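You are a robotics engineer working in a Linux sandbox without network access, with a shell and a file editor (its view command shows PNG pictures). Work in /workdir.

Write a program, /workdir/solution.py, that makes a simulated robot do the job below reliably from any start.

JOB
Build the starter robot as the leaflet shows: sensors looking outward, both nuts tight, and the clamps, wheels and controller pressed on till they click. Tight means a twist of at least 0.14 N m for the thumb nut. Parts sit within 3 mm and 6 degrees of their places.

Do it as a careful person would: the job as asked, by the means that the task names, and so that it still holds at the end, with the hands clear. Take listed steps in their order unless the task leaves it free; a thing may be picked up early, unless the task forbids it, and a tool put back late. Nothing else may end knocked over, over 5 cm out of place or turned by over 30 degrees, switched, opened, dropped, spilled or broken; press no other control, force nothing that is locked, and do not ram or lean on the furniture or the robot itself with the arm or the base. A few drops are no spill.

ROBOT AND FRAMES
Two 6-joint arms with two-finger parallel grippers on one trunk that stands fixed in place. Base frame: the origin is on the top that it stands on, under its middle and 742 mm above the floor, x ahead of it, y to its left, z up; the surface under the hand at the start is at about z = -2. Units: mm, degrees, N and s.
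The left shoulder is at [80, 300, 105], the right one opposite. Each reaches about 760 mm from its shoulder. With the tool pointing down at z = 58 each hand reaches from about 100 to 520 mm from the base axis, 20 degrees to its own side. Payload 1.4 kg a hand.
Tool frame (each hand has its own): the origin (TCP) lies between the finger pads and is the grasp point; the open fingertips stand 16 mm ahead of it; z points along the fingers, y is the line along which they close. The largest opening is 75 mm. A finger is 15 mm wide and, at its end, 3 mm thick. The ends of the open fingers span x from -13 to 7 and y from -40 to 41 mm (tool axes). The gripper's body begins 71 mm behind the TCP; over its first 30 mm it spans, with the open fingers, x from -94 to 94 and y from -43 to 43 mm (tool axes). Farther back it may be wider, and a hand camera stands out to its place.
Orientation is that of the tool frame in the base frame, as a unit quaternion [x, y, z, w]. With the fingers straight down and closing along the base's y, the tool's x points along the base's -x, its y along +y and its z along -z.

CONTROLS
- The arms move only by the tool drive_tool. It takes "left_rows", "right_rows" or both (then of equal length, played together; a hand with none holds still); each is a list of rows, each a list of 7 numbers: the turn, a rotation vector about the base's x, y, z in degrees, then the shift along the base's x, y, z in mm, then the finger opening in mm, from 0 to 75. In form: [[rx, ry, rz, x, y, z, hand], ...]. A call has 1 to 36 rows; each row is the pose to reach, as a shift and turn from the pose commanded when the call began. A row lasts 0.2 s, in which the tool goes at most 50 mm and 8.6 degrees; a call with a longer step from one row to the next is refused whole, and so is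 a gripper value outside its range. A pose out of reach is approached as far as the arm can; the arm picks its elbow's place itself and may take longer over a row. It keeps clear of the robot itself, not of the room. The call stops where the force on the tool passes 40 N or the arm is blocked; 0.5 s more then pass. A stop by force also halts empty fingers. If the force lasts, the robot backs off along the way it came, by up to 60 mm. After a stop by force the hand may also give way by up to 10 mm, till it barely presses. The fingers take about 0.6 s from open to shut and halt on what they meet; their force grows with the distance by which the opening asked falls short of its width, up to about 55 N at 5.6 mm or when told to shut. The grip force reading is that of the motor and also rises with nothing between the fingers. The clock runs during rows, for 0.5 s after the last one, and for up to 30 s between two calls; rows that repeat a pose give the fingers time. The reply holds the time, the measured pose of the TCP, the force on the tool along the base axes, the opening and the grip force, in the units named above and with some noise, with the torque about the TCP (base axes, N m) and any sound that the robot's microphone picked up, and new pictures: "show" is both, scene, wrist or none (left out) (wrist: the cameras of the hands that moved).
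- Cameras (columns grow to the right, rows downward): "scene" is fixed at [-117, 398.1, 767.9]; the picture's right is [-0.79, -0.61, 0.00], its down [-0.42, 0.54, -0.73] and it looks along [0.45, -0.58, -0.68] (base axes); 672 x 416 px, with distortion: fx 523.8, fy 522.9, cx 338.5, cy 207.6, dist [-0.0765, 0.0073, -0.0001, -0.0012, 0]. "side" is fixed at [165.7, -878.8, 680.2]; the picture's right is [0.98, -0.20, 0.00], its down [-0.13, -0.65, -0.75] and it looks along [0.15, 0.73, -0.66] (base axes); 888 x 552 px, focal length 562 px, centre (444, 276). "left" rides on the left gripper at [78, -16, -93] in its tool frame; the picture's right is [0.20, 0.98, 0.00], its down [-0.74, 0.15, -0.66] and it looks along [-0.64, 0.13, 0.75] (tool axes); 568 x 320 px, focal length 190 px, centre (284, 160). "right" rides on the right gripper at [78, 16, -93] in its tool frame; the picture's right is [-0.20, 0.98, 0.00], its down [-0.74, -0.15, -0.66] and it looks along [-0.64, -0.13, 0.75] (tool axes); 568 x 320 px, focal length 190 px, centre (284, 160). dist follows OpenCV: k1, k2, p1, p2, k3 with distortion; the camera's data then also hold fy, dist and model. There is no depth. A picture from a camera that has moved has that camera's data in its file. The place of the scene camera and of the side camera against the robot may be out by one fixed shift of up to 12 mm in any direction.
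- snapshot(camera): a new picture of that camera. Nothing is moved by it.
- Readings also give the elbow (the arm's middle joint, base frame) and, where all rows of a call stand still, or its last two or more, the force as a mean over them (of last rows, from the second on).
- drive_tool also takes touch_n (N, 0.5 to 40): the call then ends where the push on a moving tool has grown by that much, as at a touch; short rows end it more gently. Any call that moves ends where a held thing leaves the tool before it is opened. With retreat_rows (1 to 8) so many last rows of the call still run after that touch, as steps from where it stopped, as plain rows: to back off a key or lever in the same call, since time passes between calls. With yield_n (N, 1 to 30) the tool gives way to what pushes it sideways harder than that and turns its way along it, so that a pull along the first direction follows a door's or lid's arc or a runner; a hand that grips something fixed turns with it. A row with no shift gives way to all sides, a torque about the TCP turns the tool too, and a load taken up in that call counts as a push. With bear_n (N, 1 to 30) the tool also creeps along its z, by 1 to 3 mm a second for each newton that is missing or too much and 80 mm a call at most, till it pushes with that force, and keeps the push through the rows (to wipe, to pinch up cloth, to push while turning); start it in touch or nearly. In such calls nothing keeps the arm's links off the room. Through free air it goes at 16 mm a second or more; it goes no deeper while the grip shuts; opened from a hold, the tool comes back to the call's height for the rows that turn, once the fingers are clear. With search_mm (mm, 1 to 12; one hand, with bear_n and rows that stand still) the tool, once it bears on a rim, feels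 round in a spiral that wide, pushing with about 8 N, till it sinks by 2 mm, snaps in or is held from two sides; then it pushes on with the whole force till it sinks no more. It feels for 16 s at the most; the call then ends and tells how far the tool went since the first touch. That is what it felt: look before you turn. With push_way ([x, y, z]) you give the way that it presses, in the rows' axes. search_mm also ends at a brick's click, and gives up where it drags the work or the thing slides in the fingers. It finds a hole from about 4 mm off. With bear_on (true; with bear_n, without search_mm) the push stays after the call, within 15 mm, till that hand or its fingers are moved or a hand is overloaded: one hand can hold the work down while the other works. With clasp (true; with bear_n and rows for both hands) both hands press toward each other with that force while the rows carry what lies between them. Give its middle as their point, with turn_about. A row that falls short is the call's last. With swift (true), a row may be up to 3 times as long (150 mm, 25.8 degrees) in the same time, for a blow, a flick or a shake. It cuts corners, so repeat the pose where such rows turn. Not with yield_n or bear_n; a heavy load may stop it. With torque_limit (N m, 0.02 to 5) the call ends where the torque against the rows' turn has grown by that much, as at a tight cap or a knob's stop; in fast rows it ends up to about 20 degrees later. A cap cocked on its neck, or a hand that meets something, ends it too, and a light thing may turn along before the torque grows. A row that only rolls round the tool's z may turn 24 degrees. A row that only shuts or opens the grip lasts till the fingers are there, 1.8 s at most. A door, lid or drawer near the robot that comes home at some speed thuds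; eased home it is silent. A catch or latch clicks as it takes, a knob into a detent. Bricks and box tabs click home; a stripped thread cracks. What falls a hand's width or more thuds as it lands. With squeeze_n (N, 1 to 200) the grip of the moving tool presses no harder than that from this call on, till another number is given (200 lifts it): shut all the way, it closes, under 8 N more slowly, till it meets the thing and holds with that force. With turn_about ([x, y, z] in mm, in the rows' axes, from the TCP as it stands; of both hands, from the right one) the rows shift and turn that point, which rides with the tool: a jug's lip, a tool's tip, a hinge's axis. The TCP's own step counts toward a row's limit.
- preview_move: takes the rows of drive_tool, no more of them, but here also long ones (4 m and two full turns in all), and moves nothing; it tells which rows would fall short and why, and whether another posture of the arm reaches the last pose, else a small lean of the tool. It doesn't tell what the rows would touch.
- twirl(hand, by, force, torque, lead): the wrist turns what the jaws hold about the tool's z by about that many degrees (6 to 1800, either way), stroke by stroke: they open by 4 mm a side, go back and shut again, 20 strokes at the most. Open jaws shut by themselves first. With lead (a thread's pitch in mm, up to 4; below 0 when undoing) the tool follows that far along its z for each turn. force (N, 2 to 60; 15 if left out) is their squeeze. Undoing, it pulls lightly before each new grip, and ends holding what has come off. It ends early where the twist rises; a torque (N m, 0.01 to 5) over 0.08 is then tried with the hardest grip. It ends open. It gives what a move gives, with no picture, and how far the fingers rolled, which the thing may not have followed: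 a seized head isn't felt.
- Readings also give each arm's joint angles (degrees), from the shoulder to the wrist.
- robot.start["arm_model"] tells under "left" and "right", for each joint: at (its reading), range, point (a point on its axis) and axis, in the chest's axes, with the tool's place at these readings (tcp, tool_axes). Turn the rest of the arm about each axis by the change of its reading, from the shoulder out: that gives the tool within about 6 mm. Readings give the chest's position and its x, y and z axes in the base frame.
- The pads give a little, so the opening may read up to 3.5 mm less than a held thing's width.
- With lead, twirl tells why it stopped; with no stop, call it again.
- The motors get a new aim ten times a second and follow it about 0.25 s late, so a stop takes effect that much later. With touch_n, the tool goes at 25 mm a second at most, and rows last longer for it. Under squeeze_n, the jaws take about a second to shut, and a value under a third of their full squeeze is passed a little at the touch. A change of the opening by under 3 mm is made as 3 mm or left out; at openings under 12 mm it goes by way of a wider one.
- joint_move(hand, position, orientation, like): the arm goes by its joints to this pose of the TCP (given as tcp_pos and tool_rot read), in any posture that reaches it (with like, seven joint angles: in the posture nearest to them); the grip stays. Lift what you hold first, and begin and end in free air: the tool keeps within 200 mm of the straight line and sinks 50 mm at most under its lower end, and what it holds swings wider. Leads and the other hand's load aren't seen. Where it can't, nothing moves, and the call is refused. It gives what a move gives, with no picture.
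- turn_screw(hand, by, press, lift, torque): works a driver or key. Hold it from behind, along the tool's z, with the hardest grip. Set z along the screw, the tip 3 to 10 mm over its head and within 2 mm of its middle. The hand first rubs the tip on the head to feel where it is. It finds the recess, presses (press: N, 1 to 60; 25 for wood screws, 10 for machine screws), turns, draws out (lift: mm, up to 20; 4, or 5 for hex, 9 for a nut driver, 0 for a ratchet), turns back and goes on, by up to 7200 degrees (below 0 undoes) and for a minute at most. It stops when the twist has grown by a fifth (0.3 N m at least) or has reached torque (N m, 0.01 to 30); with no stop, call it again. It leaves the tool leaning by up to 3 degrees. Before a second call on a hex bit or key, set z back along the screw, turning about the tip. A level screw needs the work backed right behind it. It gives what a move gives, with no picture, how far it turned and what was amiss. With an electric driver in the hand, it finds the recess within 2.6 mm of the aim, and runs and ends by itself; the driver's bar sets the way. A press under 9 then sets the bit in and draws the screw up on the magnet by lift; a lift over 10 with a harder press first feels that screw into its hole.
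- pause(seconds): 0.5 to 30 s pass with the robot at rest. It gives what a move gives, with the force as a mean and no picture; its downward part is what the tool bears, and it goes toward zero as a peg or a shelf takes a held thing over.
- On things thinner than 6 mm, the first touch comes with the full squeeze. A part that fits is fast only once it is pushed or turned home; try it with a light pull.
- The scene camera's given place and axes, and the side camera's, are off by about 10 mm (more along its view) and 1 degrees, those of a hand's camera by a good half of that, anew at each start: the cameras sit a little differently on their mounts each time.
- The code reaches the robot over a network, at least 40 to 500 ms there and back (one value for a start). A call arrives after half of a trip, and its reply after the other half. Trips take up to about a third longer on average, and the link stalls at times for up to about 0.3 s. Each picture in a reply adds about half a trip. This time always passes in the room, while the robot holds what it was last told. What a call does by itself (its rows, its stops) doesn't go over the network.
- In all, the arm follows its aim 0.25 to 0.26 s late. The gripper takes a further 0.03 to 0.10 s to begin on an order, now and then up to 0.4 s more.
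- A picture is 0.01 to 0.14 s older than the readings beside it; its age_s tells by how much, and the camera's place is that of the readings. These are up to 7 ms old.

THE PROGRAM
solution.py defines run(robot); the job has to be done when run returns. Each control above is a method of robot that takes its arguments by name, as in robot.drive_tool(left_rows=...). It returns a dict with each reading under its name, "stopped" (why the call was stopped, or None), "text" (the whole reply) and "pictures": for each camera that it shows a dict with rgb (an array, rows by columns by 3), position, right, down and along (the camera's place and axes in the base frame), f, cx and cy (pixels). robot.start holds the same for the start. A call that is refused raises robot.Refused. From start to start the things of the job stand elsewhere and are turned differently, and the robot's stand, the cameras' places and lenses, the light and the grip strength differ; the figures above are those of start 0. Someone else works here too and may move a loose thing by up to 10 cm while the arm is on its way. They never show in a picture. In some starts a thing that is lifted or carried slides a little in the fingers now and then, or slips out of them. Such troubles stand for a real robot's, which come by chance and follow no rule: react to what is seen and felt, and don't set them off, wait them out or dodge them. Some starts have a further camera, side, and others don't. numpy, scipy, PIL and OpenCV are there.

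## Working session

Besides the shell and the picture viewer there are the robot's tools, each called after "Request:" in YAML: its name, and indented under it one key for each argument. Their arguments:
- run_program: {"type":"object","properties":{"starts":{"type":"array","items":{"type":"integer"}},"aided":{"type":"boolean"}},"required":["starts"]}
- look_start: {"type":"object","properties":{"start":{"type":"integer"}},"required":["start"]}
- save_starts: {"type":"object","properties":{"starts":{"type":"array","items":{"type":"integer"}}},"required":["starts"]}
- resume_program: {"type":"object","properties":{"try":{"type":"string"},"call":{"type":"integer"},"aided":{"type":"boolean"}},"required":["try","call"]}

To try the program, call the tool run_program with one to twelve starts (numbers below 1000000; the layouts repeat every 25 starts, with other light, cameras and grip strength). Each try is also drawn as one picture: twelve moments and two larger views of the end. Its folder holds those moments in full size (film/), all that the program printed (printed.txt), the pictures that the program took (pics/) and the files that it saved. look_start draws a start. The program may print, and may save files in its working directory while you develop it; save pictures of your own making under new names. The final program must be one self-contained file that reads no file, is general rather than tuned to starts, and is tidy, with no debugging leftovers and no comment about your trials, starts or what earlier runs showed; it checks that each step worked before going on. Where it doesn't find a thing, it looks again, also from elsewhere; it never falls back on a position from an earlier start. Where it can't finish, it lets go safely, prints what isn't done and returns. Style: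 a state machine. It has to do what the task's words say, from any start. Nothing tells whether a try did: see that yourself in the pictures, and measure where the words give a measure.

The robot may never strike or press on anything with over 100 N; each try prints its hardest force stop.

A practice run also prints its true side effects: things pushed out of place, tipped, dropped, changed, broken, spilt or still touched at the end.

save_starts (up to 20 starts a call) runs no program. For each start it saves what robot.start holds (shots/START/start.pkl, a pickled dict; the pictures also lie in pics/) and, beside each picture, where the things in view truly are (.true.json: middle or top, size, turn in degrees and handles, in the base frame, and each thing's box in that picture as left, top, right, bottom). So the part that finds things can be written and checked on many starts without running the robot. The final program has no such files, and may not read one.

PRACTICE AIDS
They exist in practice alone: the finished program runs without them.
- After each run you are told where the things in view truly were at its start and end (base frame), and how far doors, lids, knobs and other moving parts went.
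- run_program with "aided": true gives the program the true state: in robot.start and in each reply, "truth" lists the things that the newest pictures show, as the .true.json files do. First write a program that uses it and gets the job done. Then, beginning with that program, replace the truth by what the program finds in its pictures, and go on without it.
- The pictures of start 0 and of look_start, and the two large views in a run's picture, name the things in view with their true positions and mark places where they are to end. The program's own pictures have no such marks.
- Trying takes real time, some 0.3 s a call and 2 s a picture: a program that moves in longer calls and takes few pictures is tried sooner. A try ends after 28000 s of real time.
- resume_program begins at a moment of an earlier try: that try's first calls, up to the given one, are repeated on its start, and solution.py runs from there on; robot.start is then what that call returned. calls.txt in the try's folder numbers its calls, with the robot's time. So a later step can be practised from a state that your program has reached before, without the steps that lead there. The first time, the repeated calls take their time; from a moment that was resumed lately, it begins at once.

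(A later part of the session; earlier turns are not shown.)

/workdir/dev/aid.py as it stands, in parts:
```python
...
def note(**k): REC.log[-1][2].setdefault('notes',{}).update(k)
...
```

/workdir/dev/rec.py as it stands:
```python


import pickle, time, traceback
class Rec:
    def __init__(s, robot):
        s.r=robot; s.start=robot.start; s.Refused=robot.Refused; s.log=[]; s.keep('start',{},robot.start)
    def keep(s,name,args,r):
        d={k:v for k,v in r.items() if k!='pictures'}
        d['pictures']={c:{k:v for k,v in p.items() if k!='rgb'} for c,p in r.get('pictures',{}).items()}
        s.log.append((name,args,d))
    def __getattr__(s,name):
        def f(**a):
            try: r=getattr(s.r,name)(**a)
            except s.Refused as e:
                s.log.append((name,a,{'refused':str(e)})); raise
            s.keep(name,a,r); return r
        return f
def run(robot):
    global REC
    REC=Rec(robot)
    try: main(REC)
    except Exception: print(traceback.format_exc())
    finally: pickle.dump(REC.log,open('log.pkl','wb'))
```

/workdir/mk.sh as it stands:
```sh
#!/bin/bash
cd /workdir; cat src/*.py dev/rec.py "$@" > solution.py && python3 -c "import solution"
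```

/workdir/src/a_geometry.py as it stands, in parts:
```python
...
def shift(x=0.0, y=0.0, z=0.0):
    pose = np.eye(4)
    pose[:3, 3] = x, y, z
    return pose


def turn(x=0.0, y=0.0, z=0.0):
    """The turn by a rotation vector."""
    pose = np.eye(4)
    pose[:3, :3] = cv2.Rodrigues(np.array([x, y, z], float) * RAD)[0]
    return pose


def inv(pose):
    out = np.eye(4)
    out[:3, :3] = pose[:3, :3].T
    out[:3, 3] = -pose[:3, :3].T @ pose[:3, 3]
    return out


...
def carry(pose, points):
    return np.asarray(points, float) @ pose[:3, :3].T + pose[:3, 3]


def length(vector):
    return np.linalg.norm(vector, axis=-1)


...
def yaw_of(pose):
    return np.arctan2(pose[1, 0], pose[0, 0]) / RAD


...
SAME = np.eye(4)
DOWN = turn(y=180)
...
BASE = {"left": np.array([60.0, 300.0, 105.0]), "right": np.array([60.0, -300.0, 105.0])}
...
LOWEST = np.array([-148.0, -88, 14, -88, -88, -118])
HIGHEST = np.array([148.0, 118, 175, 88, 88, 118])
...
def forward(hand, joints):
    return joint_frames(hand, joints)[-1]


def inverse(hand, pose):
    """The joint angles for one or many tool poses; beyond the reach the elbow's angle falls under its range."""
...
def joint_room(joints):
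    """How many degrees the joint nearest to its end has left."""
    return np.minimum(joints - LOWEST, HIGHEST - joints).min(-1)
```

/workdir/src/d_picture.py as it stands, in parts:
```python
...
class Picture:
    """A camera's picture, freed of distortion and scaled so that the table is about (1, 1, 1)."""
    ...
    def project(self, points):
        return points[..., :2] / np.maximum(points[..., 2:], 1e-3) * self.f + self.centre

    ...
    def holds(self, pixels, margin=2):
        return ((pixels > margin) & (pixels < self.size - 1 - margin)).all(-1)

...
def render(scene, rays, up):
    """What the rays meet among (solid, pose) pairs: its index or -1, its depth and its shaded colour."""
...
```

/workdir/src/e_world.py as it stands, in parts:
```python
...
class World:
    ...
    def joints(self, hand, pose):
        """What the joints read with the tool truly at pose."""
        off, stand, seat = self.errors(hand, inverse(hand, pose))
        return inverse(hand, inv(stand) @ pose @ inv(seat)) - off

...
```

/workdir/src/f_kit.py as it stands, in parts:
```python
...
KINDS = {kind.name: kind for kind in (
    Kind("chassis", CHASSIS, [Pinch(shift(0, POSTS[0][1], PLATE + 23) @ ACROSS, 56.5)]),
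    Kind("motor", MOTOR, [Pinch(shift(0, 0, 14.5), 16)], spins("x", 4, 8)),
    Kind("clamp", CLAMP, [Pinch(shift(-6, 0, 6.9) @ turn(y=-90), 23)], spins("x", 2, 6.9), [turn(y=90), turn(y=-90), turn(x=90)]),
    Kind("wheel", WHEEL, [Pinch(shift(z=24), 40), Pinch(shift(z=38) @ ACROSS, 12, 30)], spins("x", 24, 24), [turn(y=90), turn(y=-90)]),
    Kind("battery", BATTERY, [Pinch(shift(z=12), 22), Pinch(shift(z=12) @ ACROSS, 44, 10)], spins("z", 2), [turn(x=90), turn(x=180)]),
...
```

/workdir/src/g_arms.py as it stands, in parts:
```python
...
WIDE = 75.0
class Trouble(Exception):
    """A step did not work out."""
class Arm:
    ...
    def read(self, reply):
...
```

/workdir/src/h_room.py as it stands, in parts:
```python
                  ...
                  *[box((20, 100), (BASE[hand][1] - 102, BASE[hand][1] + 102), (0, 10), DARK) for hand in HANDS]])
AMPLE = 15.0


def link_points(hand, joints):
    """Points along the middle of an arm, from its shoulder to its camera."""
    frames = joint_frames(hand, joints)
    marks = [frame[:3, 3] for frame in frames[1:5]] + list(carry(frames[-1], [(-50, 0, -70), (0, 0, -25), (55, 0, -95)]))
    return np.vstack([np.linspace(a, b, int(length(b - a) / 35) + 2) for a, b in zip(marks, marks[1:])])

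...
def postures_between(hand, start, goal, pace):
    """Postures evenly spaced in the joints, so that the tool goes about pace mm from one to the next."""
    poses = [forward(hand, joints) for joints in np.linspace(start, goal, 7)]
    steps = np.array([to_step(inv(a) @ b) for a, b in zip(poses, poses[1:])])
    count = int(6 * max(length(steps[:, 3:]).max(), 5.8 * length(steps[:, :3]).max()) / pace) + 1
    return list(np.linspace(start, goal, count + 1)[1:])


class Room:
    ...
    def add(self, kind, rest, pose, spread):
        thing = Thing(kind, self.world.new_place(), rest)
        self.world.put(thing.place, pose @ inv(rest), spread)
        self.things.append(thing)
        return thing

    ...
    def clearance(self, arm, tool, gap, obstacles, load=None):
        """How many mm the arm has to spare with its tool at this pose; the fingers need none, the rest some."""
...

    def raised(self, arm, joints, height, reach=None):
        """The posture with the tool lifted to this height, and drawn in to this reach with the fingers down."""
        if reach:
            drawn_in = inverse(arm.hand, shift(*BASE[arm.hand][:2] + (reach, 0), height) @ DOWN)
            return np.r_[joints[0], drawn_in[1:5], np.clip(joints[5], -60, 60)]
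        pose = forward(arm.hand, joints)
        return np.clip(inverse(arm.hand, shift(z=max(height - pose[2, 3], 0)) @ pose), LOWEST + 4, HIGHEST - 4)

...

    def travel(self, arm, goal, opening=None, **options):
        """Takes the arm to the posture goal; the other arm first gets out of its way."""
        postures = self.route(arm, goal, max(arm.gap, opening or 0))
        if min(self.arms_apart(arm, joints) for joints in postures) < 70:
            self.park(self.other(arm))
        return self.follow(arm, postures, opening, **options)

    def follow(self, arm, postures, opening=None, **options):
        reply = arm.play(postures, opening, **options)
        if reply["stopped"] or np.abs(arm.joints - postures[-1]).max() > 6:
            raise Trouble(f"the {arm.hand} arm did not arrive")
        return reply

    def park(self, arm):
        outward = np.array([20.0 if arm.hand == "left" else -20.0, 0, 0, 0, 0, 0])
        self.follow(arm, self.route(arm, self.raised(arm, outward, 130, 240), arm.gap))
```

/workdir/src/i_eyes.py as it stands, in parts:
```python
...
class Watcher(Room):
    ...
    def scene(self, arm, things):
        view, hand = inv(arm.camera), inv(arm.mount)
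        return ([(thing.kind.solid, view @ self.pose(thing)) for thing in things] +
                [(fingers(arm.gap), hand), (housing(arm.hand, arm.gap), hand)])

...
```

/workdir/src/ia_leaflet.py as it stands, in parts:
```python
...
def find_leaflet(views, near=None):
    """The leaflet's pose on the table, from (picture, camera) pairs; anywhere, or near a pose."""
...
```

```bash
cd /workdir
python3 - <<'E'
s=open('src/h_room.py').read()
a=s.index('    def raised(self'); b=s.index('    def travel(self')
s=s[:a]+'''    def raised(self, arm, joints, height):
        """The posture with the tool lifted to this height."""
        pose = forward(arm.hand, joints)
        return np.clip(inverse(arm.hand, shift(z=max(height - pose[2, 3], 0)) @ pose), LOWEST + 4, HIGHEST - 4)

    def route(self, arm, goal, gap):
        """Postures that lead to the posture goal through free air."""
        start, obstacles = arm.joints, self.obstacles()

        def spare(joints):
            return self.clearance(arm, self.world.tool(arm.hand, joints), gap, obstacles, arm.held)

        needed = min(10, spare(start) - 1, spare(goal) - 1)
        detours = [[]] + [[self.raised(arm, start, height), *drawn_in, self.raised(arm, goal, height)]
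                          for drawn_in in ([], *([folded(joints, fold) for joints in (start, goal)] for fold in (DRAWN_IN, TUCKED)))
                          for height in (85, 110, 140)]
        for detour in detours:
            marks = [start, *detour, goal]
            if all(spare(joints) >= needed for a, b in zip(marks, marks[1:]) for joints in postures_between(arm.hand, a, b, 16)):
                return [joints for a, b in zip(marks, marks[1:]) for joints in postures_between(arm.hand, a, b, 44) + [b]]
        raise Trouble(f"the {arm.hand} arm has no free way")

'''+s[b:]
s=s.replace('''        outward = np.array([20.0 if arm.hand == "left" else -20.0, 0, 0, 0, 0, 0])
        self.follow(arm, self.route(arm, self.raised(arm, outward, 130, 240), arm.gap))''','''        self.follow(arm, self.route(arm, folded(np.zeros(6), TUCKED), arm.gap))''')
s=s.replace('''AMPLE = 15.0
''','''AMPLE = 15.0
DRAWN_IN, TUCKED = (2, 99, 79), (-32, 112, 85)


def folded(joints, fold):
    """The posture with the same swing and a like roll in which the shoulder, elbow and wrist take this fold."""
    return np.r_[joints[0], fold, 0, np.clip(joints[5], -45, 45)]
''')
open('src/h_room.py','w').write(s)
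E
cat > src/ib_survey.py <<'E'
# ------------------------------------------------------------------ looking over the table

INWARD = {"left": -1, "right": 1}
CELLS = np.mgrid[-40:900:25, -750:751:25, 10:11].reshape(3, -1).T.astype(float)


def stated_camera(data):
    pose = shift(*data["position"])
    pose[:3, :3] = Rotation.from_matrix(np.c_[data["right"], data["down"], data["along"]]).as_matrix()
    return pose


class Surveyor(Watcher):
    def sharpness(self, arm, tool, picture):
        """For each cell of the table, how well the hand's camera shows it from this pose, from 0 to 1."""
        points = carry(inv(tool @ arm.mount), CELLS)
        seen = (points[:, 2] > 20) & picture.holds(picture.project(points), 12) & (length(points) < 450)
        seen[seen] = render(self.scene(arm, []), points[seen] / points[seen, 2:], np.zeros(3))[0] < 0
        return seen * np.clip((450 - length(points)) / 230, 0, 1)

    def viewpoints(self, picture):
        """The postures from which the table can be looked at, each with its arm and what it shows."""
        found, obstacles, leaflet = [], self.obstacles(), self.pose(self.leaflet)
        obstacles += [(self.leaflet.kind, leaflet @ shift(x, -40)) for x in (-50, 50)]
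        stances = [(reach, 125, 0, roll) for reach in (230, 320, 410) for roll in (-80, 0, 80)] + [(490, 110, -15, 0), (580, 95, -33, 0)]
        for arm, swing, (reach, height, tilt, roll) in itertools.product(self.arms, range(-45, 106, 15), stances):
            tool = (shift(*BASE[arm.hand][:2], height) @ turn(z=swing * INWARD[arm.hand]) @ shift(reach) @
                    turn(y=tilt) @ DOWN @ turn(z=roll))
            along, back = carry(inv(leaflet), tool[:3, 3])[:2]
            if (abs(along) < 480 and -480 < back < 40 and joint_room(inverse(arm.hand, tool)) > 2 and
                    self.clearance(arm, tool, WIDE, obstacles) > 12):
                found.append((arm, inverse(arm.hand, tool), self.sharpness(arm, tool, picture)))
        return found


E
cat > exp/sv.py <<'E'
def main(robot):
    w=Surveyor(robot); views=[(Picture(p),stated_camera(p)) for p in robot.start['pictures'].values()]; miss=np.ones(len(CELLS))
    for arm in w.arms:
        w.follow(arm,postures_between(arm.hand,arm.joints,folded(arm.joints,TUCKED),30))
    for arm in w.arms:
        for sw in (95,50,5):
            g=np.r_[sw*INWARD[arm.hand],TUCKED,0,0]
            r=w.follow(arm,postures_between(arm.hand,arm.joints,g,44)+[g],show='wrist'); pic=Picture(r['pictures'][arm.hand]); views.append((pic,arm.camera))
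            miss*=1-.8*w.sharpness(arm,arm.tool,pic)
    P,s=find_leaflet(views); print(P[:2,3],round(yaw_of(P)),round(s),end=' ')
    w.leaflet=w.add(KINDS['leaflet'],SAME,P,(0,0,0)); note(leaf=P)
    x,y,_=carry(inv(P),CELLS).T
    miss*=np.clip((600-abs(x))/200,0,1)*np.clip((520+y)/120,0,1)*(y<np.where(abs(x)<215,0,130))
    t=time.time(); V=w.viewpoints(pic); print(len(V),round(time.time()-t,1),round(miss.sum()),end=': ')
    for k in range(12):
        arm,q,sh=max(V,key=lambda v:v[2]@miss)
        w.travel(arm,q,show='wrist'); miss*=1-.8*sh; print(round(miss.sum()),end=' ')
E
./mk.sh dev/aid.py exp/sv.py && echo ok
```

```text
ok
```

Request:
run_program:
  starts: [2,9,14,17,0,21]
  aided: true

```text
start 2: the program ran to its end; ended at 78 s after 22 calls; force stops 0; side effects: none; picture: runs/020_start2/film.png
truly, at the start (base frame, mm): robot chassis middle [354.0, -81.0, 24.0], turned 135.0 degrees; square motor middle [258.0, -219.0, 7.0], turned 105.0 degrees; square motor middle [446.0, -200.0, 7.0], turned 157.0 degrees; spacer middle [222.0, -251.0, 11.0], turned 82.0 degrees; spacer middle [513.0, -393.0, 11.0], turned -136.0 degrees; spacer middle [76.0, -41.0, 11.0], turned -97.0 degrees; spacer middle [511.0, -122.0, 11.0], turned -2.0 degrees; deck board middle [270.0, 82.0, 16.0], turned -68.0 degrees; yellow battery middle [259.0, 247.0, 6.0], turned 43.0 degrees; wall sensor middle [285.0, -291.0, 13.0], turned -39.0 degrees; wall sensor middle [306.0, -156.0, 13.0], turned -25.0 degrees; wall sensor middle [440.0, -419.0, 13.0], turned 127.0 degrees; motor clamp middle [223.0, -76.0, 6.0], turned -34.0 degrees; drive wheel middle [157.0, -105.0, 23.0], turned -41.0 degrees; thumb nut middle [398.0, -381.0, 6.0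], turned 60.0 degrees; motor clamp middle [534.0, -352.0, 6.0], turned 93.0 degrees
truly, at the end (base frame, mm): robot chassis middle [354.0, -81.0, 24.0], turned 135.0 degrees; square motor middle [258.0, -219.0, 7.0], turned 105.0 degrees; square motor middle [446.0, -200.0, 7.0], turned 157.0 degrees; spacer middle [222.0, -251.0, 11.0], turned 82.0 degrees; spacer middle [513.0, -393.0, 11.0], turned -136.0 degrees; spacer middle [76.0, -41.0, 11.0], turned -97.0 degrees; spacer middle [511.0, -122.0, 11.0], turned -2.0 degrees; deck board middle [259.0, 51.0, 16.0], turned -73.0 degrees; yellow battery middle [259.0, 247.0, 6.0], turned 43.0 degrees; wall sensor middle [285.0, -291.0, 13.0], turned -39.0 degrees; wall sensor middle [306.0, -156.0, 13.0], turned -25.0 degrees; wall sensor middle [440.0, -419.0, 13.0], turned 127.0 degrees; motor clamp middle [223.0, -76.0, 6.0], turned -34.0 degrees; drive wheel middle [157.0, -105.0, 23.0], turned -41.0 degrees; thumb nut middle [398.0, -381.0, 6.0], turned 60.0 degrees; motor clamp middle [534.0, -352.0, 6.0], turned 93.0 degrees
[469.4  30.7] -34 261 71 0.3 564: 458 378 319 272 240 212 186 164 143 128 Traceback (most recent call last):
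  File "solution.py", line 1232, in run
    try: main(REC)
         ~~~~^^^^^
  File "solution.py", line 1271, in main
    w.travel(arm,q,show='wrist'); miss*=1-.8*sh; print(round(miss.sum()),end=' ')
    ~~~~~~~~^^^^^^^^^^^^^^^^^^^^
  File "solution.py", line 907, in travel
    return self.follow(arm, postures, opening, **options)
           ~~~~~~~~~~~^^^^^^^^^^^^^^^^^^^^^^^^^^^^^^^^^^^
  File "solution.py", line 912, in follow
    raise Trouble(f"the {arm.hand} arm did not arrive")
<run_path>.Trouble: the right arm did not arrive

start 9: the program ran to its end; ended at 17 s after 6 calls; force stops 0; side effects: none; picture: runs/020_start9/film.png
truly, at the start (base frame, mm): robot chassis middle [549.0, -49.0, 24.0], turned -8.0 degrees; square motor middle [670.0, 39.0, 8.0], turned -18.0 degrees; square motor middle [436.0, 34.0, 8.0], turned -26.0 degrees; spacer middle [806.0, -210.0, 12.0], turned -41.0 degrees; spacer middle [157.0, -203.0, 12.0], turned 145.0 degrees; spacer middle [378.0, -35.0, 12.0], turned 30.0 degrees; spacer middle [465.0, -180.0, 12.0], turned -130.0 degrees; deck board middle [694.0, -159.0, 17.0], turned -176.0 degrees; yellow battery middle [587.0, -166.0, 7.0], turned 32.0 degrees; wall sensor middle [533.0, -169.0, 14.0], turned -126.0 degrees; wall sensor middle [417.0, -69.0, 14.0], turned 159.0 degrees; wall sensor middle [540.0, 155.0, 14.0], turned 109.0 degrees; motor clamp middle [564.0, 98.0, 7.0], turned 129.0 degrees; drive wheel middle [750.0, 111.0, 24.0], turned -160.0 degrees; thumb nut middle [220.0, -7.0, 7.0], turned -118.0 degrees; motor clamp middle [689.0, -11.0, 7.0], turned -4.0 degrees
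truly, at the end (base frame, mm): robot chassis middle [549.0, -49.0, 24.0], turned -8.0 degrees; square motor middle [670.0, 39.0, 8.0], turned -18.0 degrees; square motor middle [436.0, 34.0, 8.0], turned -26.0 degrees; spacer middle [806.0, -210.0, 12.0], turned -41.0 degrees; spacer middle [157.0, -203.0, 12.0], turned 145.0 degrees; spacer middle [378.0, -35.0, 12.0], turned 30.0 degrees; spacer middle [465.0, -180.0, 12.0], turned -130.0 degrees; deck board middle [694.0, -159.0, 17.0], turned -176.0 degrees; yellow battery middle [587.0, -166.0, 7.0], turned 32.0 degrees; wall sensor middle [533.0, -169.0, 14.0], turned -126.0 degrees; wall sensor middle [417.0, -69.0, 14.0], turned 159.0 degrees; wall sensor middle [540.0, 155.0, 14.0], turned 109.0 degrees; motor clamp middle [564.0, 98.0, 7.0], turned 129.0 degrees; drive wheel middle [750.0, 111.0, 24.0], turned -160.0 degrees; thumb nut middle [220.0, -7.0, 7.0], turned -118.0 degrees; motor clamp middle [689.0, -11.0, 7.0], turned -4.0 degrees
Traceback (most recent call last):
  File "solution.py", line 1232, in run
    try: main(REC)
         ~~~~^^^^^
  File "solution.py", line 1262, in main
    r=w.follow(arm,postures_between(arm.hand,arm.joints,g,44)+[g],show='wrist'); pic=Picture(r['pictures'][arm.hand]); views.append((pic,arm.camera))
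  File "solution.py", line 912, in follow
    raise Trouble(f"the {arm.hand} arm did not arrive")
<run_path>.Trouble: the right arm did not arrive

start 14: the program ran to its end; ended at 86 s after 21 calls; force stops 0; side effects: none; picture: runs/020_start14/film.png
truly, at the start (base frame, mm): robot chassis middle [435.0, -100.0, 23.0], turned 160.0 degrees; square motor middle [170.0, -178.0, 6.0], turned 159.0 degrees; square motor middle [234.0, -246.0, 6.0], turned 171.0 degrees; spacer middle [323.0, -42.0, 10.0], turned 74.0 degrees; spacer middle [337.0, 53.0, 10.0], turned 84.0 degrees; spacer middle [313.0, -120.0, 10.0], turned -51.0 degrees; spacer middle [688.0, -196.0, 10.0], turned -159.0 degrees; deck board middle [230.0, 33.0, 15.0], turned -35.0 degrees; yellow battery middle [187.0, -106.0, 6.0], turned -116.0 degrees; wall sensor middle [530.0, -303.0, 12.0], turned -62.0 degrees; wall sensor middle [383.0, -242.0, 12.0], turned -131.0 degrees; wall sensor middle [725.0, -73.0, 12.0], turned -45.0 degrees; motor clamp middle [413.0, 37.0, 5.0], turned -96.0 degrees; drive wheel middle [138.0, -12.0, 22.0], turned -69.0 degrees; thumb nut middle [325.0, -250.0, 6.0], turned -108.0 degrees; motor clamp middle [282.0, -339.0, 5.0], turned -52.0 degrees
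truly, at the end (base frame, mm): robot chassis middle [435.0, -100.0, 23.0], turned 160.0 degrees; square motor middle [170.0, -178.0, 6.0], turned 159.0 degrees; square motor middle [234.0, -246.0, 6.0], turned 171.0 degrees; spacer middle [323.0, -42.0, 10.0], turned 74.0 degrees; spacer middle [337.0, 53.0, 10.0], turned 84.0 degrees; spacer middle [313.0, -120.0, 10.0], turned -51.0 degrees; spacer middle [688.0, -196.0, 10.0], turned -159.0 degrees; deck board middle [230.0, 33.0, 15.0], turned -35.0 degrees; yellow battery middle [187.0, -106.0, 6.0], turned -116.0 degrees; wall sensor middle [530.0, -303.0, 12.0], turned -62.0 degrees; wall sensor middle [383.0, -242.0, 12.0], turned -131.0 degrees; wall sensor middle [725.0, -73.0, 12.0], turned -45.0 degrees; motor clamp middle [413.0, 37.0, 5.0], turned -96.0 degrees; drive wheel middle [138.0, -12.0, 22.0], turned -69.0 degrees; motor clamp middle [282.0, -339.0, 5.0], turned -52.0 degrees; drive wheel middle [441.0, -260.0, 22.0], turned -47.0 degrees
[473.6  41.8] -42 270 76 0.3 555: 454 373 321 272 238 206 181 160 142 Traceback (most recent call last):
  File "solution.py", line 1232, in run
    try: main(REC)
         ~~~~^^^^^
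  File "solution.py", line 1271, in main
    w.travel(arm,q,show='wrist'); miss*=1-.8*sh; print(round(miss.sum()),end=' ')
    ~~~~~~~~^^^^^^^^^^^^^^^^^^^^
  File "solution.py", line 907, in travel
    return self.follow(arm, postures, opening, **options)
           ~~~~~~~~~~~^^^^^^^^^^^^^^^^^^^^^^^^^^^^^^^^^^^
  File "solution.py", line 912, in follow
    raise Trouble(f"the {arm.hand} arm did not arrive")
<run_path>.Trouble: the right arm did not arrive

start 17: the program ran to its end; ended at 80 s after 22 calls; force stops 0; side effects: none; picture: runs/020_start17/film.png
truly, at the start (base frame, mm): robot chassis middle [262.0, 109.0, 19.0], turned 130.0 degrees; square motor middle [329.0, 241.0, 2.0], turned 56.0 degrees; square motor middle [103.0, 133.0, 2.0], turned 22.0 degrees; spacer middle [353.0, 198.0, 6.0], turned -26.0 degrees; spacer middle [388.0, 238.0, 6.0], turned -8.0 degrees; spacer middle [272.0, 272.0, 6.0], turned 88.0 degrees; spacer middle [350.0, 141.0, 6.0], turned 76.0 degrees; deck board middle [577.0, 182.0, 11.0], turned -143.0 degrees; yellow battery middle [406.0, 20.0, 2.0], turned -82.0 degrees; wall sensor middle [379.0, 170.0, 8.0], turned -97.0 degrees; wall sensor middle [5.0, -182.0, 8.0], turned -123.0 degrees; wall sensor middle [110.0, -35.0, 8.0], turned 97.0 degrees; motor clamp middle [226.0, -82.0, 1.0], turned -64.0 degrees; drive wheel middle [509.0, 236.0, 18.0], turned -132.0 degrees; thumb nut middle [497.0, 62.0, 2.0], turned -144.0 degrees; motor clamp middle [225.0, -16.0, 1.0], turned -49.0 degrees
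truly, at the end (base frame, mm): robot chassis middle [262.0, 109.0, 19.0], turned 130.0 degrees; square motor middle [329.0, 241.0, 2.0], turned 56.0 degrees; square motor middle [103.0, 133.0, 2.0], turned 22.0 degrees; spacer middle [353.0, 198.0, 6.0], turned -26.0 degrees; spacer middle [388.0, 238.0, 6.0], turned -8.0 degrees; spacer middle [272.0, 272.0, 6.0], turned 88.0 degrees; spacer middle [350.0, 141.0, 6.0], turned 76.0 degrees; deck board middle [577.0, 182.0, 11.0], turned -143.0 degrees; yellow battery middle [406.0, 20.0, 2.0], turned -82.0 degrees; wall sensor middle [379.0, 170.0, 8.0], turned -97.0 degrees; wall sensor middle [5.0, -182.0, 8.0], turned -123.0 degrees; wall sensor middle [110.0, -35.0, 8.0], turned 97.0 degrees; motor clamp middle [226.0, -82.0, 1.0], turned -64.0 degrees; drive wheel middle [509.0, 236.0, 18.0], turned -132.0 degrees; thumb nut middle [497.0, 62.0, 2.0], turned -144.0 degrees; motor clamp middle [225.0, -16.0, 1.0], turned -49.0 degrees
[474.5 -24.9] -138 301 78 0.8 557: 455 373 320 273 238 207 181 160 142 124 Traceback (most recent call last):
  File "solution.py", line 1232, in run
    try: main(REC)
         ~~~~^^^^^
  File "solution.py", line 1271, in main
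    w.travel(arm,q,show='wrist'); miss*=1-.8*sh; print(round(miss.sum()),end=' ')
    ~~~~~~~~^^^^^^^^^^^^^^^^^^^^
  File "solution.py", line 907, in travel
    return self.follow(arm, postures, opening, **options)
           ~~~~~~~~~~~^^^^^^^^^^^^^^^^^^^^^^^^^^^^^^^^^^^
  File "solution.py", line 912, in follow
    raise Trouble(f"the {arm.hand} arm did not arrive")
<run_path>.Trouble: the left arm did not arrive

start 0: the program ran to its end; ended at 66 s after 19 calls; force stops 0; side effects: none; picture: runs/020_start0/film.png
truly, at the start (base frame, mm): robot chassis middle [287.0, -230.0, 23.0], turned -11.0 degrees; square motor middle [230.0, -117.0, 6.0], turned 81.0 degrees; square motor middle [390.0, -251.0, 6.0], turned 130.0 degrees; spacer middle [449.0, -366.0, 10.0], turned -177.0 degrees; spacer middle [372.0, -108.0, 10.0], turned 66.0 degrees; spacer middle [478.0, -399.0, 10.0], turned -19.0 degrees; spacer middle [212.0, -340.0, 10.0], turned -122.0 degrees; deck board middle [394.0, 23.0, 15.0], turned -83.0 degrees; yellow battery middle [284.0, 63.0, 6.0], turned -71.0 degrees; wall sensor middle [439.0, -129.0, 12.0], turned 120.0 degrees; wall sensor middle [439.0, -333.0, 12.0], turned -169.0 degrees; wall sensor middle [533.0, -442.0, 12.0], turned 174.0 degrees; motor clamp middle [414.0, 132.0, 5.0], turned 76.0 degrees; drive wheel middle [144.0, -90.0, 22.0], turned -120.0 degrees; thumb nut middle [339.0, -567.0, 6.0], turned -89.0 degrees; motor clamp middle [298.0, -332.0, 5.0], turned 75.0 degrees
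truly, at the end (base frame, mm): robot chassis middle [287.0, -230.0, 23.0], turned -11.0 degrees; square motor middle [230.0, -117.0, 6.0], turned 81.0 degrees; square motor middle [390.0, -251.0, 6.0], turned 130.0 degrees; spacer middle [449.0, -366.0, 10.0], turned -177.0 degrees; spacer middle [372.0, -108.0, 10.0], turned 66.0 degrees; spacer middle [478.0, -399.0, 10.0], turned -19.0 degrees; spacer middle [212.0, -340.0, 10.0], turned -122.0 degrees; deck board middle [394.0, 23.0, 15.0], turned -83.0 degrees; yellow battery middle [284.0, 63.0, 6.0], turned -71.0 degrees; wall sensor middle [439.0, -129.0, 12.0], turned 120.0 degrees; wall sensor middle [439.0, -333.0, 12.0], turned -169.0 degrees; wall sensor middle [533.0, -442.0, 12.0], turned 174.0 degrees; motor clamp middle [414.0, 132.0, 5.0], turned 76.0 degrees; drive wheel middle [144.0, -90.0, 22.0], turned -120.0 degrees; thumb nut middle [339.0, -567.0, 6.0], turned -89.0 degrees; motor clamp middle [298.0, -332.0, 5.0], turned 75.0 degrees
[ 564.6 -174.4] -78 344 95 0.4 636: 533 458 384 331 290 252 218 193 171 Traceback (most recent call last):
  File "solution.py", line 1232, in run
    try: main(REC)
         ~~~~^^^^^
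  File "solution.py", line 1271, in main
    w.travel(arm,q,show='wrist'); miss*=1-.8*sh; print(round(miss.sum()),end=' ')
    ~~~~~~~~^^^^^^^^^^^^^^^^^^^^
  File "solution.py", line 907, in travel
    return self.follow(arm, postures, opening, **options)
           ~~~~~~~~~~~^^^^^^^^^^^^^^^^^^^^^^^^^^^^^^^^^^^
  File "solution.py", line 912, in follow
    raise Trouble(f"the {arm.hand} arm did not arrive")
<run_path>.Trouble: the left arm did not arrive

start 21: the program ran to its end; ended at 79 s after 22 calls; force stops 0; side effects: none; picture: runs/020_start21/film.png
truly, at the start (base frame, mm): robot chassis middle [322.0, 91.0, 23.0], turned -133.0 degrees; square motor middle [289.0, 273.0, 7.0], turned 35.0 degrees; square motor middle [279.0, 4.0, 7.0], turned 80.0 degrees; spacer middle [362.0, 309.0, 11.0], turned 139.0 degrees; spacer middle [252.0, 41.0, 11.0], turned 108.0 degrees; spacer middle [390.0, -51.0, 11.0], turned 24.0 degrees; spacer middle [257.0, 298.0, 11.0], turned -36.0 degrees; deck board middle [581.0, 208.0, 16.0], turned -153.0 degrees; yellow battery middle [519.0, 107.0, 6.0], turned 76.0 degrees; wall sensor middle [387.0, 148.0, 13.0], turned -110.0 degrees; wall sensor middle [475.0, 189.0, 13.0], turned -166.0 degrees; wall sensor middle [104.0, 13.0, 13.0], turned -153.0 degrees; motor clamp middle [403.0, 215.0, 6.0], turned 102.0 degrees; drive wheel middle [490.0, 265.0, 22.0], turned -159.0 degrees; thumb nut middle [434.0, 122.0, 6.0], turned -27.0 degrees; motor clamp middle [269.0, 184.0, 6.0], turned -56.0 degrees
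truly, at the end (base frame, mm): robot chassis middle [322.0, 91.0, 23.0], turned -133.0 degrees; square motor middle [289.0, 273.0, 7.0], turned 35.0 degrees; square motor middle [279.0, 4.0, 7.0], turned 80.0 degrees; spacer middle [362.0, 309.0, 11.0], turned 139.0 degrees; spacer middle [252.0, 41.0, 11.0], turned 108.0 degrees; spacer middle [390.0, -51.0, 11.0], turned 24.0 degrees; spacer middle [257.0, 298.0, 11.0], turned -36.0 degrees; deck board middle [581.0, 208.0, 16.0], turned -153.0 degrees; yellow battery middle [519.0, 107.0, 6.0], turned 76.0 degrees; wall sensor middle [387.0, 148.0, 13.0], turned -110.0 degrees; wall sensor middle [475.0, 189.0, 13.0], turned -166.0 degrees; wall sensor middle [104.0, 13.0, 13.0], turned -153.0 degrees; motor clamp middle [403.0, 215.0, 6.0], turned 102.0 degrees; drive wheel middle [490.0, 265.0, 22.0], turned -159.0 degrees; thumb nut middle [434.0, 122.0, 6.0], turned -27.0 degrees; motor clamp middle [269.0, 184.0, 6.0], turned -56.0 degrees
[483.7  -0. ] -134 517 78 0.6 553: 456 374 324 278 233 205 178 156 139 123 Traceback (most recent call last):
  File "solution.py", line 1232, in run
    try: main(REC)
         ~~~~^^^^^
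  File "solution.py", line 1271, in main
    w.travel(arm,q,show='wrist'); miss*=1-.8*sh; print(round(miss.sum()),end=' ')
    ~~~~~~~~^^^^^^^^^^^^^^^^^^^^
  File "solution.py", line 907, in travel
    return self.follow(arm, postures, opening, **options)
           ~~~~~~~~~~~^^^^^^^^^^^^^^^^^^^^^^^^^^^^^^^^^^^
  File "solution.py", line 912, in follow
    raise Trouble(f"the {arm.hand} arm did not arrive")
<run_path>.Trouble: the left arm did not arrive
```

```bash
cd /workdir && ls && wc -l src/*.py dev/*.py exp/*.py && cat mk.sh
```

```text
ba.py
dev
exp
fing.py
lg.py
mk.sh
montage.py
pics
runs
shots
shp.py
solution.py
src
start0
t_arm.py
t_c1.py
t_chas.py
t_ekf.py
t_ekf2.py
t_ekf3.py
t_fing.py
t_geo.py
t_leaf.py
t_v.py
t_v2.py
tl.py
v.py
  152 src/a_geometry.py
  125 src/b_solids.py
   64 src/c_shapes.py
  177 src/d_picture.py
   83 src/e_world.py
   85 src/f_kit.py
   89 src/g_arms.py
  143 src/h_room.py
   79 src/i_eyes.py
   44 src/ia_leaflet.py
   35 src/ib_survey.py
   81 src/j_plans.py
   54 src/k_skills.py
   20 dev/aid.py
   23 dev/rec.py
   33 exp/base.py
   15 exp/leaf.py
   24 exp/low.py
   41 exp/orbit.py
   50 exp/s1.py
   26 exp/s2.py
   18 exp/steps.py
   17 exp/sv.py
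   31 exp/touch.py
 1509 total
#!/bin/bash
cd /workdir; cat src/*.py dev/rec.py "$@" > solution.py && python3 -c "import solution"
```

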